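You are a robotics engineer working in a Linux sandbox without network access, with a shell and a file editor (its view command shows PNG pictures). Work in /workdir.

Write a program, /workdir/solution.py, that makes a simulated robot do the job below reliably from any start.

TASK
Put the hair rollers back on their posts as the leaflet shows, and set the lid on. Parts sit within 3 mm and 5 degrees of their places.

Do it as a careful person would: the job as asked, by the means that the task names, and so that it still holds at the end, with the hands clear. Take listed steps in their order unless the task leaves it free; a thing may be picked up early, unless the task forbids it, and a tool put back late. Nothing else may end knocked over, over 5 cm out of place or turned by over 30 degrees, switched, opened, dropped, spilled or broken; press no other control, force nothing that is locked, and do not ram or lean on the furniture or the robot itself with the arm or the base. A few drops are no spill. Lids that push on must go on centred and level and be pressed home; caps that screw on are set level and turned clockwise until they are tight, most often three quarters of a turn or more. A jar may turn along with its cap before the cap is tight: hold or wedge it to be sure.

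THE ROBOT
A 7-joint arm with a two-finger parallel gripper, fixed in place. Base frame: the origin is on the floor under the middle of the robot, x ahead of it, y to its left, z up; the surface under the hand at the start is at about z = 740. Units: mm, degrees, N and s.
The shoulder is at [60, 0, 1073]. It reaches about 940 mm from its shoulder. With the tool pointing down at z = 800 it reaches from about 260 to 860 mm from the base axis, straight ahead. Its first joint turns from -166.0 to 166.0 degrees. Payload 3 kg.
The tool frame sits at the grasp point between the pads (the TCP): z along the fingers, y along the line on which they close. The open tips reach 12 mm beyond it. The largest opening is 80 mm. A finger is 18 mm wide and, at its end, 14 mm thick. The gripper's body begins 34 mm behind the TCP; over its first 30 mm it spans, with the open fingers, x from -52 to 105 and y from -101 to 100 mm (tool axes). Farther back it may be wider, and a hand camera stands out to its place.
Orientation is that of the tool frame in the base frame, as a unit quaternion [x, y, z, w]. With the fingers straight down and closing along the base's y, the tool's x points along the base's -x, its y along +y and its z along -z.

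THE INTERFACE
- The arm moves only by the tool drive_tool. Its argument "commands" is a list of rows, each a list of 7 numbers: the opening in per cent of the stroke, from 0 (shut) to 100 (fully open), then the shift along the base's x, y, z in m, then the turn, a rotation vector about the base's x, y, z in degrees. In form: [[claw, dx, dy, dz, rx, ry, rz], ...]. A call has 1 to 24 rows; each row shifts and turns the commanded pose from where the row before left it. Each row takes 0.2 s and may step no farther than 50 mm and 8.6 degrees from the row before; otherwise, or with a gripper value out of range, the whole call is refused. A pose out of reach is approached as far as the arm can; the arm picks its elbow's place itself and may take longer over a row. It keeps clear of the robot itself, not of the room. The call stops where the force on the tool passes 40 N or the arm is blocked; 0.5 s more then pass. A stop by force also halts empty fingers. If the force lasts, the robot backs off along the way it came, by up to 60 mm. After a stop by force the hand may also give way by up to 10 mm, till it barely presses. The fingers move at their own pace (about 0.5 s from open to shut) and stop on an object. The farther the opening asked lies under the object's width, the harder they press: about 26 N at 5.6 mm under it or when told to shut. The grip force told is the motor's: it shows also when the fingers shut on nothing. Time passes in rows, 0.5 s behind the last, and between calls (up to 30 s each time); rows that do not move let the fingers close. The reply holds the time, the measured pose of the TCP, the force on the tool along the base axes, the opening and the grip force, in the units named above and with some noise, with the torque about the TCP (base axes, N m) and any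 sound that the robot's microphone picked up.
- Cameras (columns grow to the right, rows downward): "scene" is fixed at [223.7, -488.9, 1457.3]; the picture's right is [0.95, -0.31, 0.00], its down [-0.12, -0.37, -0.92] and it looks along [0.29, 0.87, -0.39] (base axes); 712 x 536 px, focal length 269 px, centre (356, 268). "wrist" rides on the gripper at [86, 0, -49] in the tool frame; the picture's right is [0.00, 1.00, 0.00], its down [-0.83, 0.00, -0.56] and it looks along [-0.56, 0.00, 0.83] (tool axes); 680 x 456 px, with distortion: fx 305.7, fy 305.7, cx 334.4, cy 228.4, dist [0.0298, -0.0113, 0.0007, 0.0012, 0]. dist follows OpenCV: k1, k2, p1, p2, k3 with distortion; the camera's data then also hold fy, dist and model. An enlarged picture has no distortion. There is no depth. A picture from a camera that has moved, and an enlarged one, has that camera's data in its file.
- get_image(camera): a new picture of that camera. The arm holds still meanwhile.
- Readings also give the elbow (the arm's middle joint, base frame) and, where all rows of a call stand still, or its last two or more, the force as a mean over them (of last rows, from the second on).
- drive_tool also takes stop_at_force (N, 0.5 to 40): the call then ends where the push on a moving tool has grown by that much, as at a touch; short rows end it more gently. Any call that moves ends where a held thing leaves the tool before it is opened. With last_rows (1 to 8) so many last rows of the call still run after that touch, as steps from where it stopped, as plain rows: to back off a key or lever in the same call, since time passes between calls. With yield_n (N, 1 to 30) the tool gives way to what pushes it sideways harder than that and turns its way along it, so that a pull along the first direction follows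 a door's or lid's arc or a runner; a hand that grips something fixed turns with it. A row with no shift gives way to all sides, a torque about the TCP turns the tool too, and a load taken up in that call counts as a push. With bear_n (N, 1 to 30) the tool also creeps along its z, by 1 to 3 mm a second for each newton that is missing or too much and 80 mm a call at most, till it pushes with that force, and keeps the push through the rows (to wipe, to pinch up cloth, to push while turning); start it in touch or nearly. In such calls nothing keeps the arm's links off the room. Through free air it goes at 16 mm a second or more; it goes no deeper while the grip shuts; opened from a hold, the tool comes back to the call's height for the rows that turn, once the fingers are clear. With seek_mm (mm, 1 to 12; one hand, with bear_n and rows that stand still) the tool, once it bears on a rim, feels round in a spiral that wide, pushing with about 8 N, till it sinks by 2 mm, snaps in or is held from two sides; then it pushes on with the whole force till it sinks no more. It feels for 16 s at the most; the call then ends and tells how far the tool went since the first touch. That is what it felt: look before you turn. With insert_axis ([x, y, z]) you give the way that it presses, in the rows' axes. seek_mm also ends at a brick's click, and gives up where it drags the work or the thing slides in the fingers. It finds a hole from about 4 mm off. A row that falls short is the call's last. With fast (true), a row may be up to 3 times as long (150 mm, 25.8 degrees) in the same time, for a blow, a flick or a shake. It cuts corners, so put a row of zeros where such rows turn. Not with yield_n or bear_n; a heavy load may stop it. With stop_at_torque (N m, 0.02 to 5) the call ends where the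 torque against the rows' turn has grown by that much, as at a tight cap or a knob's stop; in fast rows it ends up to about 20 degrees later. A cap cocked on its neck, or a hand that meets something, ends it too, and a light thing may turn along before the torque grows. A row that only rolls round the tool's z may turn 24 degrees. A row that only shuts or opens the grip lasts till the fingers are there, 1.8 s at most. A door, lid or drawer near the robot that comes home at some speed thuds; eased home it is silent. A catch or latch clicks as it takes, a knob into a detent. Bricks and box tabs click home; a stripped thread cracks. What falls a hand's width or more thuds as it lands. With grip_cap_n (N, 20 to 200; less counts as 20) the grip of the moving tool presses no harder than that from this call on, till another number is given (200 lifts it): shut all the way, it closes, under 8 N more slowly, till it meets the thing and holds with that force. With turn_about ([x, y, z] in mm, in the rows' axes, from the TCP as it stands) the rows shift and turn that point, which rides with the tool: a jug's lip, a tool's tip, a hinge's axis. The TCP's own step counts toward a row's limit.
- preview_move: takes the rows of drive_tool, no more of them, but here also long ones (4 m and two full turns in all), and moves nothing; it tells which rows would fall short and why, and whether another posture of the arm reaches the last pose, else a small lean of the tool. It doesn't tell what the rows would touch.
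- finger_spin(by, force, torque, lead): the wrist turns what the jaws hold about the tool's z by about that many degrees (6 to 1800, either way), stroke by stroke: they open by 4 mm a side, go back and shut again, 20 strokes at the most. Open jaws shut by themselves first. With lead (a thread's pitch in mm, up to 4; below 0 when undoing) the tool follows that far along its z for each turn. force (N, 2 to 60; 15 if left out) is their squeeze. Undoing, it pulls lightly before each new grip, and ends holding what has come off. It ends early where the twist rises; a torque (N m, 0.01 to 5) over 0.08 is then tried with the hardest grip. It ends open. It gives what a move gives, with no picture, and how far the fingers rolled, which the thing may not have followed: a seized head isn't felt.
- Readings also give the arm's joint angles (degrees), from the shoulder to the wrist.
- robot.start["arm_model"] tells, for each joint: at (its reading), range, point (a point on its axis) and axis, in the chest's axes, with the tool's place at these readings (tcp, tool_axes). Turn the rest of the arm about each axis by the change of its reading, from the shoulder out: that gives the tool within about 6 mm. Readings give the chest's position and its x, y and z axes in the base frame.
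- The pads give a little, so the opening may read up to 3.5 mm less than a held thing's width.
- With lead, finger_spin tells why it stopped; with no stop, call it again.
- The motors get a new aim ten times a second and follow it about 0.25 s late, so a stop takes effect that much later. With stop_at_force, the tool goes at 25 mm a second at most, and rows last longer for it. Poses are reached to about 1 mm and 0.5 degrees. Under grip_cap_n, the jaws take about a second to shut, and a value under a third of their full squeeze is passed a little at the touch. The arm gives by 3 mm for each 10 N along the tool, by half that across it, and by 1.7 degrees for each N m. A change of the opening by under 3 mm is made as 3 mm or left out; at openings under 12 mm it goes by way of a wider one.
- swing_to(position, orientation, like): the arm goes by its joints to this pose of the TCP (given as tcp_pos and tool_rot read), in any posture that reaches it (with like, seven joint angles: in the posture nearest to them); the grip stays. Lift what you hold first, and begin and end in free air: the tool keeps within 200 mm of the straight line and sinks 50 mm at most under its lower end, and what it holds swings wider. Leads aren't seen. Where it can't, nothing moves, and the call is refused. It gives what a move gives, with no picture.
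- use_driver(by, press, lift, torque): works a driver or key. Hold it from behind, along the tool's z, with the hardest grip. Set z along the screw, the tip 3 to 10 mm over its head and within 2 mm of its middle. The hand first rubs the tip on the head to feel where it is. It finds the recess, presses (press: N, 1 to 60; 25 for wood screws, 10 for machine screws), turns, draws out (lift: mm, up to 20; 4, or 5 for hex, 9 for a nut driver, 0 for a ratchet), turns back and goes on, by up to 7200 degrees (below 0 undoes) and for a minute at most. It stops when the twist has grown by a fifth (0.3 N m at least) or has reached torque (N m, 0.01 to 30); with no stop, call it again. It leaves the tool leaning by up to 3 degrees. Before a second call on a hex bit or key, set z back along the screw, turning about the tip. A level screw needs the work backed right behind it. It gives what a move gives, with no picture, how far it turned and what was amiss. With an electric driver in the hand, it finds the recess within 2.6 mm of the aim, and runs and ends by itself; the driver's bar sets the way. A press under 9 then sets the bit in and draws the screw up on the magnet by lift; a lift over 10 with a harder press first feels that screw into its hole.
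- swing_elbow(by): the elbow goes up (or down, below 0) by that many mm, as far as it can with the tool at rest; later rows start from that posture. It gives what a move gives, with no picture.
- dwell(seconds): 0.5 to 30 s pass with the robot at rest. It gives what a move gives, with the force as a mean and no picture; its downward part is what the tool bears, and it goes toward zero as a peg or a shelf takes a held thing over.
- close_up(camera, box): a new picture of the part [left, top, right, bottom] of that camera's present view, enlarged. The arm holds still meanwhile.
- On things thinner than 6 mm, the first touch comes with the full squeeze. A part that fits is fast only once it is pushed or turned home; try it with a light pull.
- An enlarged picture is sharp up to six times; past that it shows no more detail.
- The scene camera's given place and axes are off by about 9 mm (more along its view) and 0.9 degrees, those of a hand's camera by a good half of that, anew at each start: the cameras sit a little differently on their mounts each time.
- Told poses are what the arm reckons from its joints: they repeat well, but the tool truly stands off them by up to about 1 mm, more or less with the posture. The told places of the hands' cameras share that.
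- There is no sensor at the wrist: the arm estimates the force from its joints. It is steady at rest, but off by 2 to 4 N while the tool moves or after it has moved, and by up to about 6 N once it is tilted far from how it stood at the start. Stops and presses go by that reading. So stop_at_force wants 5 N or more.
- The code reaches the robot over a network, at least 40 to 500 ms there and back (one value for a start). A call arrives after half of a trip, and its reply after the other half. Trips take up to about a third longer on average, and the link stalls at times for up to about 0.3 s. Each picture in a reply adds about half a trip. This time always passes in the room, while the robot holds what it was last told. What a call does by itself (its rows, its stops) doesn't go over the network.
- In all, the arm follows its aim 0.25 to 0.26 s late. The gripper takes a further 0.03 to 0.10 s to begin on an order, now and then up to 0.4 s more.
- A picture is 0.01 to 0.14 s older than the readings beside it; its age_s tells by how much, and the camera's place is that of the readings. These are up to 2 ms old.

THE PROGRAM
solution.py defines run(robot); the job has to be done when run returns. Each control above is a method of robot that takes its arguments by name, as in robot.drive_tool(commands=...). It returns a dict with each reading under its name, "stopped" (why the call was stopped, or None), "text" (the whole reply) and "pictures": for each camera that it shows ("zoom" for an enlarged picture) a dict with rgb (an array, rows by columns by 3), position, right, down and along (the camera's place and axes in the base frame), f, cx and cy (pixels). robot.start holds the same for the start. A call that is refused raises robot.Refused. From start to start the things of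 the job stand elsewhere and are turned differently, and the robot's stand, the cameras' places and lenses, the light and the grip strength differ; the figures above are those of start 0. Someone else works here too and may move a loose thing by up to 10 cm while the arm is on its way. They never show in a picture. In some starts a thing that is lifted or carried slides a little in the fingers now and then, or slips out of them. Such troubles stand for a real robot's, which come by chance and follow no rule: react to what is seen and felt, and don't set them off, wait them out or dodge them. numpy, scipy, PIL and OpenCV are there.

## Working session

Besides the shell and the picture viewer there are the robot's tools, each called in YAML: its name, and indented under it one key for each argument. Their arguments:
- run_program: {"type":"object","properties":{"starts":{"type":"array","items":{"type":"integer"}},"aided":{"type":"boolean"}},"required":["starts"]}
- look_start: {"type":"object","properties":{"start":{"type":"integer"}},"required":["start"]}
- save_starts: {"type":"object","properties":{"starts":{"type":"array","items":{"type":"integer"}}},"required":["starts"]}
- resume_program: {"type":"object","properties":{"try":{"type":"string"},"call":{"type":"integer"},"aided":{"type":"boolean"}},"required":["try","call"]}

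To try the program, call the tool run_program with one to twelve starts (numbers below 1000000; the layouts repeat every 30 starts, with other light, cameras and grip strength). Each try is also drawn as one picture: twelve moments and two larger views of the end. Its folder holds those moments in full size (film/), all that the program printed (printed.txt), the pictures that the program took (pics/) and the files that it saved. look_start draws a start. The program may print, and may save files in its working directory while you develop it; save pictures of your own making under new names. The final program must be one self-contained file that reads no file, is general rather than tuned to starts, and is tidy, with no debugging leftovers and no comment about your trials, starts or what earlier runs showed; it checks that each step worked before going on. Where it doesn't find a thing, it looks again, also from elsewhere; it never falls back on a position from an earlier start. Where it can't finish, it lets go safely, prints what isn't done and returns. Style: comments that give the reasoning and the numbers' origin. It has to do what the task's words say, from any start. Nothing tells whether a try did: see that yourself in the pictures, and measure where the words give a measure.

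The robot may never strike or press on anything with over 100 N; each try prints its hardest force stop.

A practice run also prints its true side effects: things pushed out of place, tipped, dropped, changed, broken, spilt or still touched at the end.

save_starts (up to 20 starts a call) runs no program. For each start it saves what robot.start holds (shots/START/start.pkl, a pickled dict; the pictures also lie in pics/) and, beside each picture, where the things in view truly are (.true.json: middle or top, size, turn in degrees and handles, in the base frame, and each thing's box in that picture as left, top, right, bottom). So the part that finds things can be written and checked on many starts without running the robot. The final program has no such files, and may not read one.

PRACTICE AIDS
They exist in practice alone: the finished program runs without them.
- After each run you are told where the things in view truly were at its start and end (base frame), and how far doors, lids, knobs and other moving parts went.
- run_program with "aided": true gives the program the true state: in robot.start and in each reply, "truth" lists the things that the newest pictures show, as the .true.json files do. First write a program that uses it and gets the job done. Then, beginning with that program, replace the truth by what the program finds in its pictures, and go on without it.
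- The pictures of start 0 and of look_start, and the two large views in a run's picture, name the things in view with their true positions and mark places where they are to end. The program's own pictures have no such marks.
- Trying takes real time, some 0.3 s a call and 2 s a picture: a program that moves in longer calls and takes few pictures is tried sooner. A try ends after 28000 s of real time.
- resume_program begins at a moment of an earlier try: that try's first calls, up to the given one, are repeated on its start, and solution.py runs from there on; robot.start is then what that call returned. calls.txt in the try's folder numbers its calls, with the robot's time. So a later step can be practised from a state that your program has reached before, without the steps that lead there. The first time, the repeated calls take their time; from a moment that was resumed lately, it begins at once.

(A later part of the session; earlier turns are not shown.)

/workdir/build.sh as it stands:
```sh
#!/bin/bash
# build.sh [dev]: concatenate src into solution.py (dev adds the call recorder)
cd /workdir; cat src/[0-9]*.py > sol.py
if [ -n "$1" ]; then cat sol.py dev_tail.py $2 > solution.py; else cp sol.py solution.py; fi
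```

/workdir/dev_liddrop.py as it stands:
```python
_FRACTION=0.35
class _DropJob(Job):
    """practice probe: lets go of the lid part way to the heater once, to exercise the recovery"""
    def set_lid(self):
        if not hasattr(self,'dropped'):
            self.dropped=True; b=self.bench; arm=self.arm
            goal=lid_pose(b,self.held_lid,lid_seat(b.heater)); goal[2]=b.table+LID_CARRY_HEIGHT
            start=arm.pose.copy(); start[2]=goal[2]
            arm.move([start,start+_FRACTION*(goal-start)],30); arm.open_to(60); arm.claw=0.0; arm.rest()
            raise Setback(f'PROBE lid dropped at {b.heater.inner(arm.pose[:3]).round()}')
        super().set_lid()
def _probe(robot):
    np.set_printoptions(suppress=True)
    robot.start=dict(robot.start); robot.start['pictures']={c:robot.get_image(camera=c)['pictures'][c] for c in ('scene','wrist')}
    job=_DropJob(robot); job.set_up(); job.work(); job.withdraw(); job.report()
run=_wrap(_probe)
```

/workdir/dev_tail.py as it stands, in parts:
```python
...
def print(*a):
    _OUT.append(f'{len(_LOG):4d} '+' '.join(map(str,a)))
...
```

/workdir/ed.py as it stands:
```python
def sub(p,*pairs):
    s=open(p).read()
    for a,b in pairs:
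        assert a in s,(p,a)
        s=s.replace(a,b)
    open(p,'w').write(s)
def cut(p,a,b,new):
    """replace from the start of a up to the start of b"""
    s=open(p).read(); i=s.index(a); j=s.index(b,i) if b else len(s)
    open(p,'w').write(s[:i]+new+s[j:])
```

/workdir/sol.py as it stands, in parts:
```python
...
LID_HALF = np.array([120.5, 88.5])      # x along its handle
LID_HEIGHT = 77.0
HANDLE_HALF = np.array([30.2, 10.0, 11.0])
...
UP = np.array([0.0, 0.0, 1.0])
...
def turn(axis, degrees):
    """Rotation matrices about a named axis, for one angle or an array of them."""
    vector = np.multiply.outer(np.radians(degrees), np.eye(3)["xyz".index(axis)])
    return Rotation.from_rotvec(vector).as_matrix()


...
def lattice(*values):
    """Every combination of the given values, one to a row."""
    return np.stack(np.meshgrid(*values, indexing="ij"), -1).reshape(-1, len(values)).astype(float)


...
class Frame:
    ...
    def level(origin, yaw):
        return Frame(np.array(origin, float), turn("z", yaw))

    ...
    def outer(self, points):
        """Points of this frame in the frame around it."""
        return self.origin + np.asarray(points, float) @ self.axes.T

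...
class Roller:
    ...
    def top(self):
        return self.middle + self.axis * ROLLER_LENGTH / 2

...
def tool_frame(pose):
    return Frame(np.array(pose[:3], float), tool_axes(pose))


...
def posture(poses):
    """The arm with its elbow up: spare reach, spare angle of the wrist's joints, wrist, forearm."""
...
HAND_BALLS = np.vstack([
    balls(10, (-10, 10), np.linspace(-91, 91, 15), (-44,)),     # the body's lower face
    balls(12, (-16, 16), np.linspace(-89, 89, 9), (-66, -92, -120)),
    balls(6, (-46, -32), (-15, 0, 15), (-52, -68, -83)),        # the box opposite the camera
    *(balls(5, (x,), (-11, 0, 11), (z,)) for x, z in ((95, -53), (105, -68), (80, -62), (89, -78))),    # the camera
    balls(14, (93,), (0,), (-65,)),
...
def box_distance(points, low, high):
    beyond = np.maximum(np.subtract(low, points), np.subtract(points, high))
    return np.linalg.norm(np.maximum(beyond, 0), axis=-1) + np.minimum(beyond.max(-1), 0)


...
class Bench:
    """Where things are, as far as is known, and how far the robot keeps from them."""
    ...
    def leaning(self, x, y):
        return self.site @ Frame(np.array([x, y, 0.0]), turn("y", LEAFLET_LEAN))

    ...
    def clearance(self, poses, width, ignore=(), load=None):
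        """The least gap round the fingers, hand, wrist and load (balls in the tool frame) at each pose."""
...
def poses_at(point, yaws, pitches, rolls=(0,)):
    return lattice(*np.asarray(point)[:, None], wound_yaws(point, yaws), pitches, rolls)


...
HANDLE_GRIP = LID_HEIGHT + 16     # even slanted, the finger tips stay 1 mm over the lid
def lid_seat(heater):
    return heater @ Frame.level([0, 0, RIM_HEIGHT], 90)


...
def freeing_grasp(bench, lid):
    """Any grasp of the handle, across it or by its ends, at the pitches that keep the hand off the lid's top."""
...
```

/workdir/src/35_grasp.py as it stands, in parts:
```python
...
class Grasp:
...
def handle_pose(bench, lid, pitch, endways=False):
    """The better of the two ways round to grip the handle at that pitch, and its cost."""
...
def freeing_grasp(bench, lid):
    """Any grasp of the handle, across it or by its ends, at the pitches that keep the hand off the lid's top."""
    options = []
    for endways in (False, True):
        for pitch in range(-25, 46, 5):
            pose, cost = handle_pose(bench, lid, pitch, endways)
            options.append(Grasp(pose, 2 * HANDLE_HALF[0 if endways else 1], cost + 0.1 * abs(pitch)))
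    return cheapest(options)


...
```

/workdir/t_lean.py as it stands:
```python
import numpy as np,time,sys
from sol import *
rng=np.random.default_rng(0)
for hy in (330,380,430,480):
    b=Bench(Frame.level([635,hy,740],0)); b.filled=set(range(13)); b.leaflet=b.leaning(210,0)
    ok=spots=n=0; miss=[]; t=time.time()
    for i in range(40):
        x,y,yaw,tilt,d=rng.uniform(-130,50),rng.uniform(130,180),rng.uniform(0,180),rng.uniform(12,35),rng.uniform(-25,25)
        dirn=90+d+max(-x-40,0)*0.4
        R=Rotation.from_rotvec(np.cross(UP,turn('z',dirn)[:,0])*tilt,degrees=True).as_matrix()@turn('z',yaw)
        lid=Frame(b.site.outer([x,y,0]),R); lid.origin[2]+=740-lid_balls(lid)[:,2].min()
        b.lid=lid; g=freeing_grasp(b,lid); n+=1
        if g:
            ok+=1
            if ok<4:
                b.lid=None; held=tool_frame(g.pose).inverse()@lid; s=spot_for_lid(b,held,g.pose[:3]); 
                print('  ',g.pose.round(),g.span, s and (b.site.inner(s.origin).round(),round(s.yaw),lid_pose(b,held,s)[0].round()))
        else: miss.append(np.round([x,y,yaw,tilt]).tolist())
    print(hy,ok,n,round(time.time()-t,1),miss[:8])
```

```bash
cd /workdir && sed -i 's/def set_lid(self):/def lower_lid(self,place):/; s/super().set_lid()/return super().lower_lid(place)/; s/goal=lid_pose(b,self.held_lid,lid_seat(b.heater)); goal\[2\]=b.table+LID_CARRY_HEIGHT/goal=lid_pose(b,self.held_lid,lid_seat(b.heater))[0]; goal[2]=b.table+LID_CARRY_HEIGHT+93/' dev_liddrop.py && ./build.sh dev dev_liddrop.py
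```

```text
(no output)
```

resume_program:
  try: "024_start140"
  call: 275

```text
start 140: the program ran to its end; ended at 910 s after 129 calls; force stops 0; side effects: none; picture: runs/026_start140/film.png
truly, at the start (base frame, mm): large hair roller middle [414.0, 267.0, 771.0], turned 105.0 degrees; large hair roller middle [498.0, 25.0, 771.0], turned 57.0 degrees; large hair roller middle [659.0, 161.0, 771.0], turned 97.0 degrees; large hair roller middle [908.0, 131.0, 771.0], turned 57.0 degrees; medium hair roller middle [502.0, 185.0, 771.0], turned 112.0 degrees; medium hair roller middle [697.0, 15.0, 771.0], turned 61.0 degrees; medium hair roller middle [801.0, 153.0, 771.0], turned -13.0 degrees; medium hair roller middle [792.0, 45.0, 755.0], turned 124.0 degrees; small hair roller middle [457.0, 101.0, 771.0], turned -111.0 degrees; small hair roller middle [606.0, 167.0, 771.0], turned 71.0 degrees; small hair roller middle [607.0, 89.0, 771.0], turned 87.0 degrees; small hair roller middle [638.0, 42.0, 771.0], turned 63.0 degrees; small hair roller middle [718.0, 126.0, 752.0], turned -20.0 degrees; clear lid middle [656.0, 603.0, 789.0], turned -1.0 degrees; roller heater middle [635.0, 330.0, 784.0], turned -90.0 degrees; white pump middle [618.0, -80.0, 812.0], turned 90.0 degrees
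truly, at the end (base frame, mm): large hair roller middle [687.0, 414.0, 812.0], turned 98.0 degrees; large hair roller middle [687.0, 358.0, 812.0], turned 116.0 degrees; large hair roller middle [687.0, 302.0, 812.0], turned -166.0 degrees; large hair roller middle [686.0, 246.0, 812.0], turned 125.0 degrees; medium hair roller middle [633.0, 413.0, 812.0], turned 127.0 degrees; medium hair roller middle [633.0, 301.0, 812.0], turned 167.0 degrees; medium hair roller middle [633.0, 358.0, 812.0], turned 9.0 degrees; medium hair roller middle [634.0, 246.0, 812.0], turned -174.0 degrees; small hair roller middle [585.0, 420.0, 812.0], turned -95.0 degrees; small hair roller middle [585.0, 284.0, 812.0], turned 64.0 degrees; small hair roller middle [585.0, 375.0, 812.0], turned -172.0 degrees; small hair roller middle [586.0, 330.0, 812.0], turned 116.0 degrees; small hair roller middle [585.0, 240.0, 812.0], turned -76.0 degrees; clear lid middle [659.0, 500.0, 832.0], turned -25.0 degrees; roller heater middle [635.0, 330.0, 784.0], turned -90.0 degrees; screw collar middle [524.0, -70.0, 748.0], turned 90.0 degrees
176 s;   44 Setback: PROBE lid dropped at [ 15. 179. 214.] |   56 Setback: the hand can't get at the lid's handle |   65 Setback: the hand can't get at the lid's handle |   74 Setback: the hand can't get at the lid's handle |   83 Setback: the hand can't get at the lid's handle |   92 Setback: the hand can't get at the lid's handle |  101 Setback: the hand can't get at the lid's handle |  110 Setback: the hand can't get at the lid's handle |  119 Setback: the hand can't get at the lid's handle |  128 Setback: the hand can't get at the lid's handle |  129 Not done: the lid is not on.
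```

```bash
cd /workdir && cut -c1-200 runs/$(ls runs | tail -1)/out.txt
```

```text
  18   refit [ 1.5 -0.5 -0. ] 0.4 0.69
  18 posts [np.float32(2.1), np.float32(1.6)] [635.  329.7 737.6] [ 0.26 -1.06 12.59  0.49  0.29 -0.36] 0.0625318838430628
  25   refit [ 0.2 -0.2  0. ] 0.0 0.59
  33  lid at [273.8 -21.6 -31.3] [-90.1   0.    0. ]
  36  lid [ 0.2  0.2 -0. ] 0.97 [657. 603. 834. 180.  32.  -0.] 20.0
  44 Setback: PROBE lid dropped at [ 15. 179. 214.]
  56  lid at [155.5 -17.   13.1] [65.5 26.7 -0.1]
  56 Setback: the hand can't get at the lid's handle
  65  lid at [157.1 -18.   12.6] [65.5 25.1  0.2]
  65 Setback: the hand can't get at the lid's handle
  74  lid at [156.7 -17.7  12.5] [65.4 25.8  0. ]
  74 Setback: the hand can't get at the lid's handle
  83  lid at [155.2 -17.5  12.9] [65.7 27.  -0.1]
  83 Setback: the hand can't get at the lid's handle
  92  lid at [157.  -18.6  12.5] [65.2 25.2  0.7]
  92 Setback: the hand can't get at the lid's handle
 101  lid at [156.6 -18.3  12.4] [65.4 25.6  0.5]
 101 Setback: the hand can't get at the lid's handle
 110  lid at [156.7 -17.7  12.5] [65.  25.7  0.3]
 110 Setback: the hand can't get at the lid's handle
 119  lid at [156.5 -18.   12.7] [65.4 25.8  0.2]
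 119 Setback: the hand can't get at the lid's handle
 128  lid at [158.  -17.9  12.1] [65.8 24.7 -0.4]
 128 Setback: the hand can't get at the lid's handle
 129 Not done: the lid is not on.
```

```bash
cd /workdir && cat > t_lean2.py <<'EOF'
import numpy as np
from sol import *
np.set_printoptions(suppress=True,precision=1)
b=Bench(Frame.level([635,329.7,737.6],0)); b.filled=set(range(13)); b.leaflet=b.leaning(210,0)
lid=lid_seat(b.heater)@Frame(np.array([156.7,-17.7,12.5]),Rotation.from_euler('ZXY',[65.4,25.8,0],degrees=True).as_matrix()); b.lid=lid
print(freeing_grasp(b,lid))
for pitch in range(-35,56,10):
  for w in (90,270):
    axes = lid.axes @ turn("z", w) @ turn("y", pitch)
    yaw, roll, slant = Rotation.from_matrix(axes).as_euler("ZXY", degrees=True)
    p=poses_at(lid.outer(HANDLE_GRIP * UP), [yaw], (slant,), (roll,))
    if len(p): print(pitch,p, posture(p)[:2], b.clearance(p,80,['lid']))
EOF
python3 t_lean2.py
```

```text
None
-35 [[669.5 523.2 868.3 245.4 -60.8   0. ]] (array([-203.]), array([-13.8])) [-72.8]
-35 [[669.5 523.2 868.3  65.4  -9.2   0. ]] (array([33.]), array([76.9])) [59.9]
-25 [[669.5 523.2 868.3 245.4 -50.8   0. ]] (array([-172.3]), array([-6.5])) [-48.7]
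-25 [[669.5 523.2 868.3  65.4   0.8   0. ]] (array([1.5]), array([65.2])) [68.]
-15 [[669.5 523.2 868.3 245.4 -40.8   0. ]] (array([-139.]), array([-1.7])) [-18.9]
-15 [[669.5 523.2 868.3  65.4  10.8   0. ]] (array([-32.7]), array([52.])) [66.8]
-5 [[669.5 523.2 868.3 245.4 -30.8   0. ]] (array([-104.1]), array([1.3])) [15.8]
-5 [[669.5 523.2 868.3  65.4  20.8   0. ]] (array([-68.3]), array([42.6])) [54.3]
5 [[669.5 523.2 868.3 245.4 -20.8   0. ]] (array([-68.3]), array([3.1])) [54.3]
5 [[669.5 523.2 868.3  65.4  30.8   0. ]] (array([-104.1]), array([33.8])) [15.8]
15 [[669.5 523.2 868.3 245.4 -10.8   0. ]] (array([-32.7]), array([4.1])) [66.8]
15 [[669.5 523.2 868.3  65.4  40.8   0. ]] (array([-139.]), array([25.5])) [-18.9]
25 [[669.5 523.2 868.3 245.4  -0.8   0. ]] (array([1.5]), array([4.3])) [68.]
25 [[669.5 523.2 868.3  65.4  50.8  -0. ]] (array([-172.3]), array([17.8])) [-48.7]
35 [[669.5 523.2 868.3 245.4   9.2   0. ]] (array([33.]), array([2.7])) [69.5]
35 [[669.5 523.2 868.3  65.4  60.8  -0. ]] (array([-203.]), array([10.9])) [-72.8]
45 [[669.5 523.2 868.3 245.4  19.2   0. ]] (array([60.5]), array([-0.9])) [66.2]
45 [[669.5 523.2 868.3  65.4  70.8   0. ]] (array([-230.6]), array([5.1])) [-90.3]
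55 [[669.5 523.2 868.3 245.4  29.2   0. ]] (array([82.8]), array([-7.])) [55.]
55 [[669.5 523.2 868.3  65.4  80.8  -0. ]] (array([-254.3]), array([1.1])) [-100.8]
```

```bash
cd /workdir && python3 - <<'EOF'
from ed import *
sub('src/35_grasp.py',('''    """Any grasp of the handle, across it or by its ends, at the pitches that keep the hand off the lid's top."""
    options = []
    for endways in (False, True):
        for pitch in range(-25, 46, 5):
            pose, cost = handle_pose(bench, lid, pitch, endways)
            options.append(Grasp(pose, 2 * HANDLE_HALF[0 if endways else 1], cost + 0.1 * abs(pitch)))
''','''    """Any grasp of the handle, across it or by its ends, that keeps the hand's body off the lid."""
    options = []
    for endways, pitch in lattice((0, 1), np.arange(-50, 51, 5)):
        hand = tool_frame([0, 0, HANDLE_GRIP, 90 * endways, pitch, 0]).outer(HAND_BALLS[:, :3])
        if np.min(box_distance(hand, (*-LID_HALF, 0), (*LID_HALF, LID_HEIGHT)) - HAND_BALLS[:, 3]) > 6:
            pose, cost = handle_pose(bench, lid, pitch, endways)
            options.append(Grasp(pose, 2 * HANDLE_HALF[0 if endways else 1], cost + 0.1 * abs(pitch)))
'''))
EOF
./build.sh dev dev_liddrop.py; python3 t_lean2.py | head -2; python3 t_lean.py | grep -v "^  "
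```

```text
Grasp(pose=array([669.5, 523.2, 868.3,  65.4,  -9.2,   0. ]), span=np.float64(60.4), cost=np.float64(4.667590852685065), gap=6.0)
-35 [[669.5 523.2 868.3 245.4 -60.8   0. ]] (array([-203.]), array([-13.8])) [-72.8]
330 40 40 14.0 []
380 38 40 11.5 [[47.0, 172.0, 76.0, 35.0], [18.0, 150.0, 84.0, 31.0]]
430 35 40 9.5 [[21.0, 169.0, 160.0, 27.0], [21.0, 154.0, 86.0, 18.0], [9.0, 171.0, 72.0, 19.0], [-8.0, 158.0, 70.0, 26.0], [50.0, 169.0, 150.0, 18.0]]
480 30 40 7.8 [[2.0, 156.0, 84.0, 17.0], [30.0, 134.0, 2.0, 19.0], [45.0, 134.0, 141.0, 23.0], [43.0, 153.0, 171.0, 13.0], [-81.0, 168.0, 78.0, 35.0], [-1.0, 176.0, 170.0, 30.0], [7.0, 173.0, 24.0, 24.0], [48.0, 171.0, 22.0, 32.0]]
```

resume_program:
  try: "024_start140"
  call: 275

```text
start 140: the program ran to its end; ended at 2887 s after 1001 calls; force stops 0; side effects: none; picture: runs/027_start140/film.png
truly, at the start (base frame, mm): large hair roller middle [414.0, 267.0, 771.0], turned 105.0 degrees; large hair roller middle [498.0, 25.0, 771.0], turned 57.0 degrees; large hair roller middle [659.0, 161.0, 771.0], turned 97.0 degrees; large hair roller middle [908.0, 131.0, 771.0], turned 57.0 degrees; medium hair roller middle [502.0, 185.0, 771.0], turned 112.0 degrees; medium hair roller middle [697.0, 15.0, 771.0], turned 61.0 degrees; medium hair roller middle [801.0, 153.0, 771.0], turned -13.0 degrees; medium hair roller middle [792.0, 45.0, 755.0], turned 124.0 degrees; small hair roller middle [457.0, 101.0, 771.0], turned -111.0 degrees; small hair roller middle [606.0, 167.0, 771.0], turned 71.0 degrees; small hair roller middle [607.0, 89.0, 771.0], turned 87.0 degrees; small hair roller middle [638.0, 42.0, 771.0], turned 63.0 degrees; small hair roller middle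 [718.0, 126.0, 752.0], turned -20.0 degrees; clear lid middle [656.0, 603.0, 789.0], turned -1.0 degrees; roller heater middle [635.0, 330.0, 784.0], turned -90.0 degrees; white pump middle [618.0, -80.0, 812.0], turned 90.0 degrees
truly, at the end (base frame, mm): large hair roller middle [585.0, 244.0, 812.0], turned 74.0 degrees; large hair roller middle [507.0, 29.0, 771.0], turned 15.0 degrees; large hair roller middle [577.0, 307.0, 812.0], turned -56.0 degrees; large hair roller middle [655.0, 122.0, 771.0], turned 100.0 degrees; medium hair roller middle [631.0, 413.0, 812.0], turned 127.0 degrees; medium hair roller middle [566.0, 90.0, 771.0], turned 137.0 degrees; medium hair roller middle [747.0, 61.0, 771.0], turned -29.0 degrees; medium hair roller middle [633.0, 246.0, 812.0], turned -174.0 degrees; small hair roller middle [475.0, 420.0, 771.0], turned -99.0 degrees; small hair roller middle [416.0, 360.0, 771.0], turned 34.0 degrees; small hair roller middle [386.0, 510.0, 771.0], turned 140.0 degrees; small hair roller middle [413.0, 238.0, 771.0], turned 57.0 degrees; small hair roller middle [475.0, 119.0, 771.0], turned -9.0 degrees; clear lid middle [656.0, 603.0, 789.0], turned -1.0 degrees; roller heater middle [634.0, 330.0, 784.0], turned -90.0 degrees; leaflet middle [916.0, 407.0, 873.0], turned -89.0 degrees
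"solution.py", line 1541, in send
    reply = self.robot.drive_tool(commands=commands, **options)
  File "solution.py", line 2278, in call
    if len(_LOG)>_MAX_CALLS: raise RuntimeError('dev call limit')
                             ^^^^^^^^^^^^^^^^^^^^^^^^^^^^^^^^^^^^
RuntimeError: dev call limit

1630 s;  274 Setback: the roller is not seen on its post |  368 Setback: the arm did not get where it was sent ([1. 0. 5. 0. 0. 0 |  473 Setback: the arm did not get where it was sent ([1. 0. 5. 0. 0. 0 |  579 Setback: something lies on the post |  682 Setback: the arm did not get where it was sent ([1. 1. 5. 0. 0. 0 |  783 Setback: the arm did not get where it was sent ([1. 1. 6. 0. 0. 0 |  877 Setback: something lies on the post |  943 Setback: the roller is not seen on its post
```

```bash
cd /workdir && cut -c1-200 runs/$(ls runs | tail -1)/out.txt
```

```text
  18   refit [ 1.1 -0.9 -0. ] 0.4 0.68
  18 posts [np.float32(1.8), np.float32(2.0)] [635.2 329.7 737.7] [ 0.31 -0.95 12.1   0.49  0.29 -0.3 ] 0.06936028702936729
  36   refit [-0. -0.  0.] 0.0 0.67
  44   anyhow large [686.8 414.2 811.1] [-0.  0.  1.] 0.77 0.0
  46   anyhow large [686.6 414.4 811.1] [ 0.01 -0.    1.  ] 0.73 0.0
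  49   anyhow large [686.7 414.4 811. ] [-0.01  0.    1.  ] 0.73 0.0
  49   stock [4, 7] [] 11
  51  take small [586. 284. 810.] [0. 0. 1.] True [586. 284. 833.  75.   0.   0.] 9
  57   load 25.8 foot [-0.8  0.  -0.4] top [ 0.1  0.  -0.4] 0.54
  60   load 25.8 foot [-0.9 -0.1 -0.6] top [ 0.3 -0.1 -0.6] 0.77
  61   down [415. 360. 792.  45.  -0.   0.] 3.0 [415.8 359.5 768.7] [-0. -0.  1.]
  67  take small [585. 375. 810.] [0. 0. 1.] True [585. 375. 833. 105.   0.   0.] 9
  73   load 25.8 foot [-3.4 -0.1  2.4] top [ 0.6 -0.1  2.5] 0.6
  76   load 25.8 foot [ 1.9 -0.1 -2.1] top [ 0.1 -0.1 -2.2] 0.71
  79   load 25.5 foot [ 1.5 -0.  -1.3] top [-2.8 -0.  -1.3] 0.83
  82   load 25.5 foot [-0.1 -0.   0. ] top [ 0. -0.  0.] 0.83
  83   down [384. 508. 791.  60.  -2.   0.] 4.3 [385.9 509.7 770. ] [-0. -0.  1.]
  88  take small [585. 330. 810.] [-0.  0.  1.] True [585. 330. 833.  90.   0.   0.] 1
  94   load 25.8 foot [-3.2 -0.1  2.6] top [ 0.5 -0.1  2.7] 0.7
  97   load 25.5 foot [ 0.7 -0.  -1.1] top [ 0.7 -0.  -1.1] 0.77
  98   down [415. 240. 795.  30.   3.   0.] 1.0 [415.4 239.7 766.7] [0. 0. 1.]
 103  take medium [634. 301. 810.] [0. 0. 1.] True [634. 301. 833.  45.   0.   0.] 0
 109   load 31.8 foot [ 0.9 -0.  -1.9] top [-0.2 -0.  -1.9] 0.86
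 112   load 31.8 foot [ 1.1 -0.  -2.2] top [-0.2 -0.  -2.1] 0.95
 115   load 31.8 foot [-0. -0. -0.] top [-0. -0. -0.] 0.86
 116   down [566.  90. 790.  15.  -1.   0.] 5.1 [565.9  90.5 770.9] [-0.01  0.    1.  ]
 121  take medium [634. 358. 810.] [0. 0. 1.] True [634. 358. 833.  38.   0.   0.] 0
 127   load 31.5 foot [ 2.  -0.1 -1.6] top [-1.5 -0.1 -1.5] 1.0
 130   load 31.5 foot [-0.3 -0.1  0.3] top [ 0.1 -0.1  0.2] 0.93
 131   down [744.  60. 790.   0.  -3.   0.] 5.5 [745.4  60.  771.2] [ 0.   -0.01  1.  ]
 136  take small [586. 239. 810.] [0. 0. 1.] True [586. 239. 833. -52.   0.   0.] 8
 142   load 25.8 foot [ 0.2 -0.1 -0.4] top [-0.  -0.1 -0.4] 0.72
 145   load 25.8 foot [ 0.1 -0.1 -0.1] top [-0.  -0.1 -0.1] 0.73
 146   down [475. 120. 792.  15.  -0.  -0.] 3.0 [475.8 119.3 768.7] [-0. -0.  1.]
 151  take small [585. 421. 810.] [0. 0. 1.] True [585. 421. 833.  53.   0.   0.] 9
 157   load 24.9 foot [ 0.8 -0.1 -1. ] top [-2.4 -0.1 -0.9] 0.89
 160   load 24.9 foot [ 0.2 -0.  -0.3] top [-0.1 -0.  -0.3] 0.93
 161   down [474. 419. 791.  45.  -3.   0.] 4.2 [475.3 419.5 770. ] [-0.  0.  1.]
 166  take large [686. 246. 810.] [0. 0. 1.] True [686. 246. 833.  45.   0.   0.] 1
 172   load 37.2 foot [ 1.6 -0.1 -2.4] top [-0.3 -0.1 -2.3] 0.87
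 175   load 37.2 foot [-0.9 -0.2  0.8] top [ 0.2 -0.2  0.8] 0.88
 176   down [685. 120. 789.  15.  -2.   0.] 5.5 [685.6 120.3 771.3] [0. 0. 1.]
 181  take large [688. 301. 810.] [0. 0. 1.] True [688. 301. 833.  60.   0.   0.] 1
 187   load 37.5 foot [ 0.9 -0.1 -1.8] top [-0.1 -0.1 -1.8] 0.74
 190   load 37.5 foot [ 1.  -0.2 -1.2] top [-2.5 -0.2 -1.1] 0.97
 193   load 37.5 foot [ 0.2 -0.1 -0.4] top [-0.1 -0.1 -0.4] 0.95
 194   down [773. 149. 790.  15.  -3.   0.] 5.0 [775.1 150.2 770.7] [0. 0. 1.]
 199  take large [688. 358. 810.] [0. 0. 1.] True [688. 358. 833.  60.   0.   0.] 1
 205   load 38.1 foot [ 1.8 -0.1 -1.8] top [-0.3 -0.1 -1.8] 0.87
 208   load 38.1 foot [-0.3 -0.1  0.1] top [ 0.1 -0.1  0.1] 0.97
 209   down [505.  30. 790.  -0.  -2.   0.] 5.2 [505.   29.7 770.9] [-0.   -0.01  1.  ]
 214  take large [688. 414. 810.] [0. 0. 1.] True [688. 414. 833.  38.   0.   0.] 0
 220   load 37.8 foot [ 2.  -0.1 -1.3] top [-0.3 -0.1 -1.2] 0.89
 223   load 37.8 foot [ 0.5 -0.1 -0.6] top [-0.1 -0.1 -0.6] 0.97
 224   down [475. 300. 790.  30.  -2.   0.] 4.6 [475.2 300.1 770.4] [-0. -0.  1.]
 229  take large [477. 300. 769.] [0. 0. 1.] True [477. 300. 792.  38.   0.   0.] 0
 235   load 37.8 foot [ 1.7 -0.1 -1. ] top [-2.3 -0.1 -0.9] 0.93
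 235   heater [-0.8 -0.2  0. ] 0.89
 237   mount 0 [584. 246. 831.  23.  -4.   0.] 4.0
 242  take large [777. 150. 769.] [0. 0. 1.] True [777. 150. 792.  15.   0.   0.] 0
 248   load 37.5 foot [ 2.9 -0.1 -1.6] top [-2.5 -0.1 -1.3] 0.97
 248   heater [0.  0.1 0. ] 0.89
 250   mount 1 [584. 301. 831.  52.  -5.   0.] 51.8
 254   refit [ 0.5  0.3 -0. ] 0.1 0.73
 256   load 37.5 foot [ 2.2 -0.2 -0.8] top [ 0.6 -0.2 -0.6] 1.0
 256   heater [-0.4 -0.3  0. ] 0.87
 258   mount 1 [584. 301. 831.  52.  -5.   0.] 52.0
 260   sought [ 1.2  2.5 45.9 -0.1 -0.5 -0.5]
 264   refit [ 0.3  0.6 -0. ] 0.0 0.69
 266   load 36.0 foot [10.7 -0.1 -3.5] top [ 0.1 -0.1 -1.6] 0.97
 266   heater [-0.4 -0.7  0. ] 0.88
 268   mount 1 [585. 302. 830.  53. -15.   0.] 51.1
 269    [stopped: stopped in row 4: it sank and bears again, or is held from two sides; the commanded pose i]
 270   sought [-4.5  5.9  0.7 -0.2 -0.9  0.4]
 274 Setback: the roller is not seen on its post
 289   refit [ 0.4  0.5 -0. ] 0.0 0.77
 296   anyhow large [579.2 307.3 811.1] [0.02 0.   1.  ] 0.78 0.92
 298   anyhow large [579.3 307.2 811.3] [0.01 0.01 1.  ] 0.83 0.94
 301   anyhow large [579.3 307.2 811.3] [0.01 0.01 1.  ] 0.77 0.93
 301   stray large [575. 316. 813.]
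 308   anyhow large [579.5 307.3 811.3] [0.02 0.01 1.  ] 0.78 0.93
 310   anyhow large [579.5 307.3 811.3] [0.02 0.01 1.  ] 0.81 0.95
 313   anyhow large [579.5 307.2 811.4] [0.01 0.01 1.  ] 0.75 0.96
 313   stray small [400. 491. 750.]
 320   anyhow small [386.1 509.6 769.7] [0.   0.01 1.  ] 0.92 0.97
 320   stock [0, 4, 7] [('s', [386.0, 510.0, 770.0], [0.0, 0.0, 1.0], True)] 9
 335   refit [ 0.1 -0.  -0. ] 0.0 0.78
 341   anyhow large [579.2 307.2 811.1] [0.01 0.01 1.  ] 0.78 0.93
 343   anyhow large [579.2 307.2 811.3] [0.02 0.   1.  ] 0.79 0.95
 346   anyhow large [579.2 307.3 811.2] [0.01 0.   1.  ] 0.75 0.95
 346   stray large [526. 351. 876.]
 352   anyhow large [578.8 307.2 811.8] [0.01 0.01 1.  ] 0.8 0.97
 354   anyhow large [578.8 307.4 811.7] [0.01 0.01 1.  ] 0.77 0.98
 357   anyhow large [578.8 307.4 811.7] [0.   0.01 1.  ] 0.77 0.95
 357   stock [0, 4, 7] [] 9
 360  take large [687. 120. 769.] [0. 0. 1.] True [687. 120. 792.   7.   0.   0.] 0
 366   load 37.8 foot [ 1.9 -0.1 -0.9] top [-0.3 -0.1 -0.9] 0.7
 366   heater [-0.5 -0.   0. ] 0.89
 368 Setback: the arm did not get where it was sent ([1. 0. 5. 0. 0. 0.])
 373   load 37.8 foot [ 2.5 -0.  -1.8] top [-2.8 -0.  -1.5] 0.85
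 376   load 37.8 foot [ 0.6 -0.  -0.6] top [-0.2 -0.  -0.6] 1.0
 377   down [653. 119. 790.  15.  -5.   0.] 5.0 [655.2 120.  770.7] [-0. -0.  1.]
 394   refit [0.2 0.  0. ] 0.1 0.77
 401   anyhow large [579.5 307.  811.3] [0.02 0.   1.  ] 0.8 0.91
 403   anyhow large [579.6 307.  811.4] [0.02 0.   1.  ] 0.79 0.93
 406   anyhow large [579.6 307.1 811.5] [0.01 0.   1.  ] 0.75 0.93
 406   stray large [575. 316. 813.]
 413   anyhow large [579.6 307.1 811.5] [0.02 0.   1.  ] 0.75 0.94
 415   anyhow large [579.6 307.3 811.5] [0.02 0.   1.  ] 0.76 0.95
 418   anyhow large [579.6 307.2 811.5] [0.01 0.01 1.  ] 0.74 0.96
 418   stray small [351. 582. 750.]
 425   anyhow small [385.3 510.4 769.9] [-0.01  0.01  1.  ] 0.92 0.64
 425   stock [0, 4, 7] [('s', [385.0, 510.0, 770.0], [-0.0, 0.0, 1.0], True)] 9
 440   refit [ 0.1  0.  -0. ] 0.0 0.79
 446   anyhow large [579.6 307.  811.5] [0.02 0.   1.  ] 0.79 0.91
 448   anyhow large [579.5 307.1 811.5] [0.01 0.   1.  ] 0.79 0.93
 451   anyhow large [579.5 307.1 811.5] [0.01 0.   1.  ] 0.72 0.92
 451   stray large [526. 351. 876.]
 457   anyhow large [579.3 307.5 811.7] [ 0.02 -0.    1.  ] 0.78 0.94
 459   anyhow large [579.2 307.7 811.9] [ 0.01 -0.    1.  ] 0.8 0.95
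 462   anyhow large [579.3 307.7 811.9] [ 0.01 -0.01  1.  ] 0.76 0.89
 462   stock [0, 4, 7] [] 9
 465  take large [508.  30. 769.] [0. 0. 1.] True [508.  30. 792.   7.   0.   0.] 0
 471   load 37.8 foot [ 2.2 -0.1 -0.8] top [-0.3 -0.1 -0.8] 0.75
 471   heater [-0.2 -0.5  0. ] 0.92
 473 Setback: the arm did not get where it was sent ([1. 0. 5. 0. 0. 0.])
 478   load 37.8 foot [ 3.1 -0.  -2.5] top [-0.5 -0.  -2.4] 0.9
 481   load 37.8 foot [-0.8 -0.   1.1] top [ 0.2 -0.   1.1] 0.81
 482   down [505.  30. 789.  -0.  -3.   0.] 5.3 [505.8  30.2 771.1] [-0.   -0.01  1.  ]
 499   refit [0.4 0.3 0. ] 0.1 0.77
 506   anyhow large [579.7 307.1 811.2] [0.02 0.   1.  ] 0.77 0.92
 508   anyhow large [579.7 307.1 811.3] [0.02 0.01 1.  ] 0.77 0.94
 511   anyhow large [579.6 307.1 811.3] [0.01 0.01 1.  ] 0.73 0.93
 511   stray large [575. 316. 813.]
 518   anyhow large [579.5 307.  811.2] [ 0.02 -0.    1.  ] 0.75 0.93
 520   anyhow large [579.5 307.3 811.4] [0.02 0.   1.  ] 0.79 0.95
 523   anyhow large [579.5 307.3 811.4] [0.02 0.01 1.  ] 0.75 0.95
 523   stray small [358. 568. 750.]
 530   anyhow small [385.6 510.  770.3] [0.01 0.   1.  ] 0.92 0.96
 530   stock [0, 4, 7] [('s', [386.0, 510.0, 770.0], [0.0, 0.0, 1.0], True)] 9
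 545   refit [-0.1  0.  -0. ] 0.0 0.79
 551   anyhow large [579.7 307.  811.3] [0.02 0.01 1.  ] 0.77 0.92
 553   anyhow large [579.7 307.2 811.4] [0.02 0.   1.  ] 0.8 0.94
 556   anyhow large [579.7 307.3 811.4] [0.02 0.   1.  ] 0.75 0.94
 556   stray large [526. 351. 876.]
 562   anyhow large [579.4 307.2 811.6] [0.01 0.01 1.  ] 0.75 0.96
 564   anyhow large [579.3 307.4 812. ] [0.01 0.01 1.  ] 0.81 0.97
 567   anyhow large [579.5 307.4 811.9] [-0. -0.  1.] 0.75 0.92
 567   stock [0, 4, 7] [] 9
 570  take large [508.  31. 769.] [0. 0. 1.] True [508.  31. 792.   7.   0.   0.] 0
 576   load 36.6 foot [ 1.7 -0.1 -1. ] top [-0.2 -0.1 -0.9] 0.54
 576   heater [-0.3 -0.2  0. ] 0.92
 579   mount 1 [586. 303. 833.  45.  -0.  -0.] 61.8
 579 Setback: something lies on the post
 582   load 36.0 foot [ 4.  -0.2 -5.7] top [-0.6 -0.2 -5.5] 0.82
 585   load 36.0 foot [ 0.  -0.1 -0.2] top [-0.  -0.1 -0.2] 1.0
 586   down [507.  30. 787.  -0.  -4.   0.] 5.8 [505.4  30.4 771.6] [ 0. -0.  1.]
 603   refit [ 0.3  0.3 -0. ] 0.0 0.77
 610   anyhow large [579.7 306.9 811.2] [0.02 0.01 1.  ] 0.79 0.92
 612   anyhow large [579.7 306.9 811.3] [0.02 0.   1.  ] 0.8 0.94
 615   anyhow large [579.6 306.9 811.4] [0.01 0.01 1.  ] 0.75 0.92
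 615   stray large [575. 316. 813.]
 622   anyhow large [579.5 307.  811.4] [0.02 0.   1.  ] 0.76 0.92
 624   anyhow large [579.5 307.1 811.4] [0.02 0.   1.  ] 0.8 0.94
 627   anyhow large [579.5 307.1 811.4] [0.01 0.   1.  ] 0.75 0.95
 627   stray small [351. 582. 750.]
 634   anyhow small [380.1 513.5 772.7] [ 0.2  -0.15  0.97] 0.54 0.51
 634   stock [0, 4, 7] [('s', [380.0, 513.0, 773.0], [0.2, -0.1, 1.0], True)] 9
 649   refit [ 0.   0.1 -0. ] 0.0 0.77
 655   anyhow large [579.6 306.9 811.3] [0.01 0.   1.  ] 0.75 0.92
 657   anyhow large [579.6 307.  811.4] [0.01 0.   1.  ] 0.79 0.94
 660   anyhow large [579.6 307.  811.4] [0.01 0.   1.  ] 0.73 0.93
 660   stray large [526. 351. 876.]
 666   anyhow large [579.3 307.1 811.7] [0.01 0.01 1.  ] 0.76 0.96
 668   anyhow large [579.3 307.3 811.8] [0.01 0.01 1.  ] 0.77 0.97
 671   anyhow large [579.3 307.3 811.9] [-0.    0.01  1.  ] 0.71 0.91
 671   stock [0, 4, 7] [] 9
 674  take large [509.  31. 769.] [0. 0. 1.] True [509.  31. 792.   7.   0.   0.] 0
 680   load 37.2 foot [ 2.  -0.1 -0.8] top [-0.3 -0.1 -0.7] 0.72
 680   heater [-0.2 -0.3  0. ] 0.9
 682 Setback: the arm did not get where it was sent ([1. 1. 5. 0. 0. 0.])
 687   load 37.2 foot [ 1.7 -0.  -1.1] top [ 0.2 -0.  -1.1] 0.81
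 690   load 37.2 foot [ 2.1 -0.1 -1.7] top [-0.3 -0.1 -1.6] 0.89
 693   load 37.2 foot [ 0.5  0.  -0.3] top [-0.7  0.  -0.3] 1.0
 694   down [505.  30. 790.  -0.  -2.   0.] 4.2 [504.9  29.6 770. ] [ 0. -0.  1.]
 711   refit [0.3 0.1 0. ] 0.0 0.76
 718   anyhow large [579.7 307.  811.1] [0.02 0.   1.  ] 0.73 0.92
 720   anyhow large [579.7 307.  811.2] [0.02 0.01 1.  ] 0.77 0.94
 723   anyhow large [579.7 307.  811.3] [0.01 0.01 1.  ] 0.7 0.93
 723   stray small [344. 589. 750.]
 730   anyhow small [403.1 644.7 887.7] [-0.71  0.71  0.  ] 0.0 0.0
 732   anyhow small [283.3 527.6 888.3] [0.01 1.   0.02] 0.07 -0.03
 735   anyhow small [394.4 526.6 788.7] [0.48 0.88 0.02] 0.24 0.03
 735   stock [0, 4, 7] [] 8
 750   refit [-0.  0. -0.] -0.0 0.78
 756   anyhow large [579.5 306.9 811.4] [0.02 0.01 1.  ] 0.73 0.92
 758   anyhow large [579.5 306.9 811.4] [0.01 0.01 1.  ] 0.75 0.94
 761   anyhow large [579.5 306.8 811.5] [0.01 0.01 1.  ] 0.72 0.92
 761   stray large [526. 351. 876.]
 767   anyhow large [579.3 307.1 811.8] [0.01 0.   1.  ] 0.8 0.97
 769   anyhow large [579.3 307.2 811.8] [0.01 0.   1.  ] 0.79 0.97
 772   anyhow large [579.2 307.2 812. ] [0.01 0.   1.  ] 0.72 0.92
 772   stock [0, 4, 7] [] 9
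 775  take large [506.  29. 769.] [0. 0. 1.] True [506.  29. 792.   7.   0.   0.] 0
 781   load 37.8 foot [ 2.6 -0.1 -1.4] top [-1.5 -0.1 -1.3] 0.9
 781   heater [-0.4 -0.2  0. ] 0.92
 783 Setback: the arm did not get where it was sent ([1. 1. 6. 0. 0. 0.])
 788   load 37.8 foot [ 2.6 -0.  -1. ] top [-0.5 -0.  -0.7] 0.92
 791   load 37.8 foot [ 0.6 -0.  -0.7] top [-0.2 -0.  -0.6] 1.0
 792   down [475. 300. 789.  30.  -7.   0.] 4.6 [475.2 299.2 770.3] [0. 0. 1.]
 809   refit [0.2 0.2 0. ] 0.0 0.76
 816   anyhow large [577.8 306.7 811.2] [ 0.02 -0.    1.  ] 0.81 0.93
 818   anyhow large [577.9 306.7 811.4] [0.02 0.   1.  ] 0.84 0.93
 821   anyhow large [577.9 306.6 811.4] [0.02 0.   1.  ] 0.77 0.92
 821   stray small [400. 491. 750.]
 828   anyhow small [385.9 509.5 770.1] [0.   0.01 1.  ] 0.94 0.97
 828   stock [0, 4, 7] [('s', [386.0, 510.0, 770.0], [0.0, 0.0, 1.0], True)] 9
 843   refit [ 0.   0.1 -0. ] 0.0 0.78
 849   anyhow large [577.9 306.8 811.2] [0.02 0.01 1.  ] 0.8 0.91
 851   anyhow large [578.  306.7 811.4] [0.01 0.01 1.  ] 0.81 0.93
 854   anyhow large [577.9 306.7 811.5] [0.01 0.01 1.  ] 0.75 0.92
 854   stray large [526. 351. 876.]
 860   anyhow large [577.7 306.7 811.6] [0.01 0.01 1.  ] 0.72 0.98
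 862   anyhow large [577.6 306.9 811.7] [0.01 0.   1.  ] 0.74 0.98
 865   anyhow large [577.6 307.  811.8] [ 0.01 -0.    1.  ] 0.74 0.92
 865   stock [0, 4, 7] [] 9
 868  take large [477. 300. 769.] [0. 0. 1.] True [477. 300. 792.  37.   0.   0.] 21
 874   load 37.8 foot [ 1.8 -0.1 -1. ] top [-0.3 -0.1 -1. ] 0.74
 874   heater [ 0.1 -0.6  0. ] 0.64
 877   mount 1 [585. 302. 833.  98.  -0.  -0.] 61.4
 877 Setback: something lies on the post
 880   load 37.8 foot [ 2.8 -0.2 -8.5] top [-0.4 -0.1 -8.4] 0.87
 883   load 37.8 foot [-0.6 -0.1  1. ] top [ 0.3 -0.1  0.9] 0.95
 884   down [506.  30. 783.  -0.  -3.   0.] 5.8 [505.2  29.1 771.6] [0. 0. 1.]
 901   refit [-0.2  0.4  0. ] 0.1 0.77
 901   stray small [351. 582. 750.]
 908   anyhow small [385.4 510.2 770.1] [-0.01  0.01  1.  ] 0.88 0.64
 908   stock [0, 4, 7] [('s', [385.0, 510.0, 770.0], [-0.0, 0.0, 1.0], True)] 10
 911  take large [579. 307. 810.] [0. 0. 1.] True [579. 307. 833. -45.   0.   0.] 1
 917   load 36.9 foot [ 2.1 -0.1 -1.4] top [-2.3 -0.1 -1.2] 0.93
 917   heater [1.7 0.2 0. ] 0.9
 919   mount 1 [583. 301. 831.  52.  -4.   0.] 51.7
 923   refit [ 0.5  0.  -0. ] -0.0 0.71
 925   load 36.9 foot [ 2.8 -0.1 -0.7] top [-0.5 -0.1 -0.4] 1.0
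 925   heater [-0.5 -0.3  0. ] 0.9
 927   mount 1 [583. 301. 831.  53.  -7.   0.] 51.7
 929   sought [ 0.3  1.8 46.9 -0.3 -0.1 -0.3]
 933   refit [ 0.6  0.4 -0. ] 0.0 0.68
 935   load 36.0 foot [ 9.5 -0.  -3.3] top [-1.7 -0.  -0.9] 0.97
 935   heater [-0.5 -0.5  0. ] 0.86
 937   mount 1 [583. 302. 829.  52. -18.   0.] 51.8
 938    [stopped: stopped in row 4: it sank and bears again, or is held from two sides; the commanded pose i]
 939   sought [-4.4  7.   1.4 -0.2  0.4  0.8]
 943 Setback: the roller is not seen on its post
 958   refit [ 0.4  0.7 -0. ] 0.1 0.76
 965   anyhow large [576.6 306.9 811.4] [ 0.02 -0.    1.  ] 0.78 0.9
 967   anyhow large [576.6 307.  811.4] [0.02 0.01 1.  ] 0.78 0.93
 970   anyhow large [576.6 307.  811.5] [0.01 0.01 1.  ] 0.74 0.92
 970   stray large [582. 316. 813.]
 977   anyhow large [576.8 307.1 811.1] [0.02 0.01 1.  ] 0.75 0.93
 979   anyhow large [576.8 307.2 811.3] [0.02 0.   1.  ] 0.78 0.95
 982   anyhow large [576.7 307.1 811.4] [0.02 0.   1.  ] 0.71 0.95
 982   stray small [344. 589. 750.]
 989   anyhow small [403.1 647.7 887.7] [-0.71  0.71  0.  ] 0.0 0.0
 991   anyhow small [283.7 527.9 889. ] [-0.25  0.97  0.02] 0.04 -0.04
 994   anyhow small [394.6 526.4 788.8] [0.49 0.87 0.02] 0.24 0.04
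 994   stock [0, 4, 7] [] 8
Traceback (most recent call last):
  File "solution.py", line 2289, in run
    try: body(rec)
         ~~~~^^^^^
  File "solution.py", line 2311, in _probe
    job=_DropJob(robot); job.set_up(); job.work(); job.withdraw(); job.report()
                                       ~~~~~~~~^^
  File "solution.py", line 2222, in work
    self.look_again()
    ~~~~~~~~~~~~~~~^^
  File "solution.py", line 1790, in look_again
    views += self.look_round(looks)
             ~~~~~~~~~~~~~~~^^^^^^^
  File "solution.py", line 1753, in look_round
    views = [self.look_at(site.outer([x + shift[0], y + shift[1], 40]), site.yaw + yaw, slant, distance)
             ~~~~~~~~~~~~^^^^^^^^^^^^^^^^^^^^^^^^^^^^^^^^^^^^^^^^^^^^^^^^^^^^^^^^^^^^^^^^^^^^^^^^^^^^^^^
  File "solution.py", line 1681, in look_at
    self.travel(pose)
    ~~~~~~~~~~~^^^^^^
  File "solution.py", line 1670, in travel
    self.arm.move(route(self.bench, self.arm.pose, goal, height, width, load), 40.0 if load is None else 30.0)
    ~~~~~~~~~~~~~^^^^^^^^^^^^^^^^^^^^^^^^^^^^^^^^^^^^^^^^^^^^^^^^^^^^^^^^^^^^^^^^^^^^^^^^^^^^^^^^^^^^^^^^^^^^^
  File "solution.py", line 1561, in move
    stopped = self.drive(way, stride, rest=1)
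  File "solution.py", line 1557, in drive
    return self.send(rows + [np.zeros(6)] * rest, **options)
           ~~~~~~~~~^^^^^^^^^^^^^^^^^^^^^^^^^^^^^^^^^^^^^^^^
  File "solution.py", line 1541, in send
    reply = self.robot.drive_tool(commands=commands, **options)
  File "solution.py", line 2278, in call
    if len(_LOG)>_MAX_CALLS: raise RuntimeError('dev call limit')
                             ^^^^^^^^^^^^^^^^^^^^^^^^^^^^^^^^^^^^
RuntimeError: dev call limit
```

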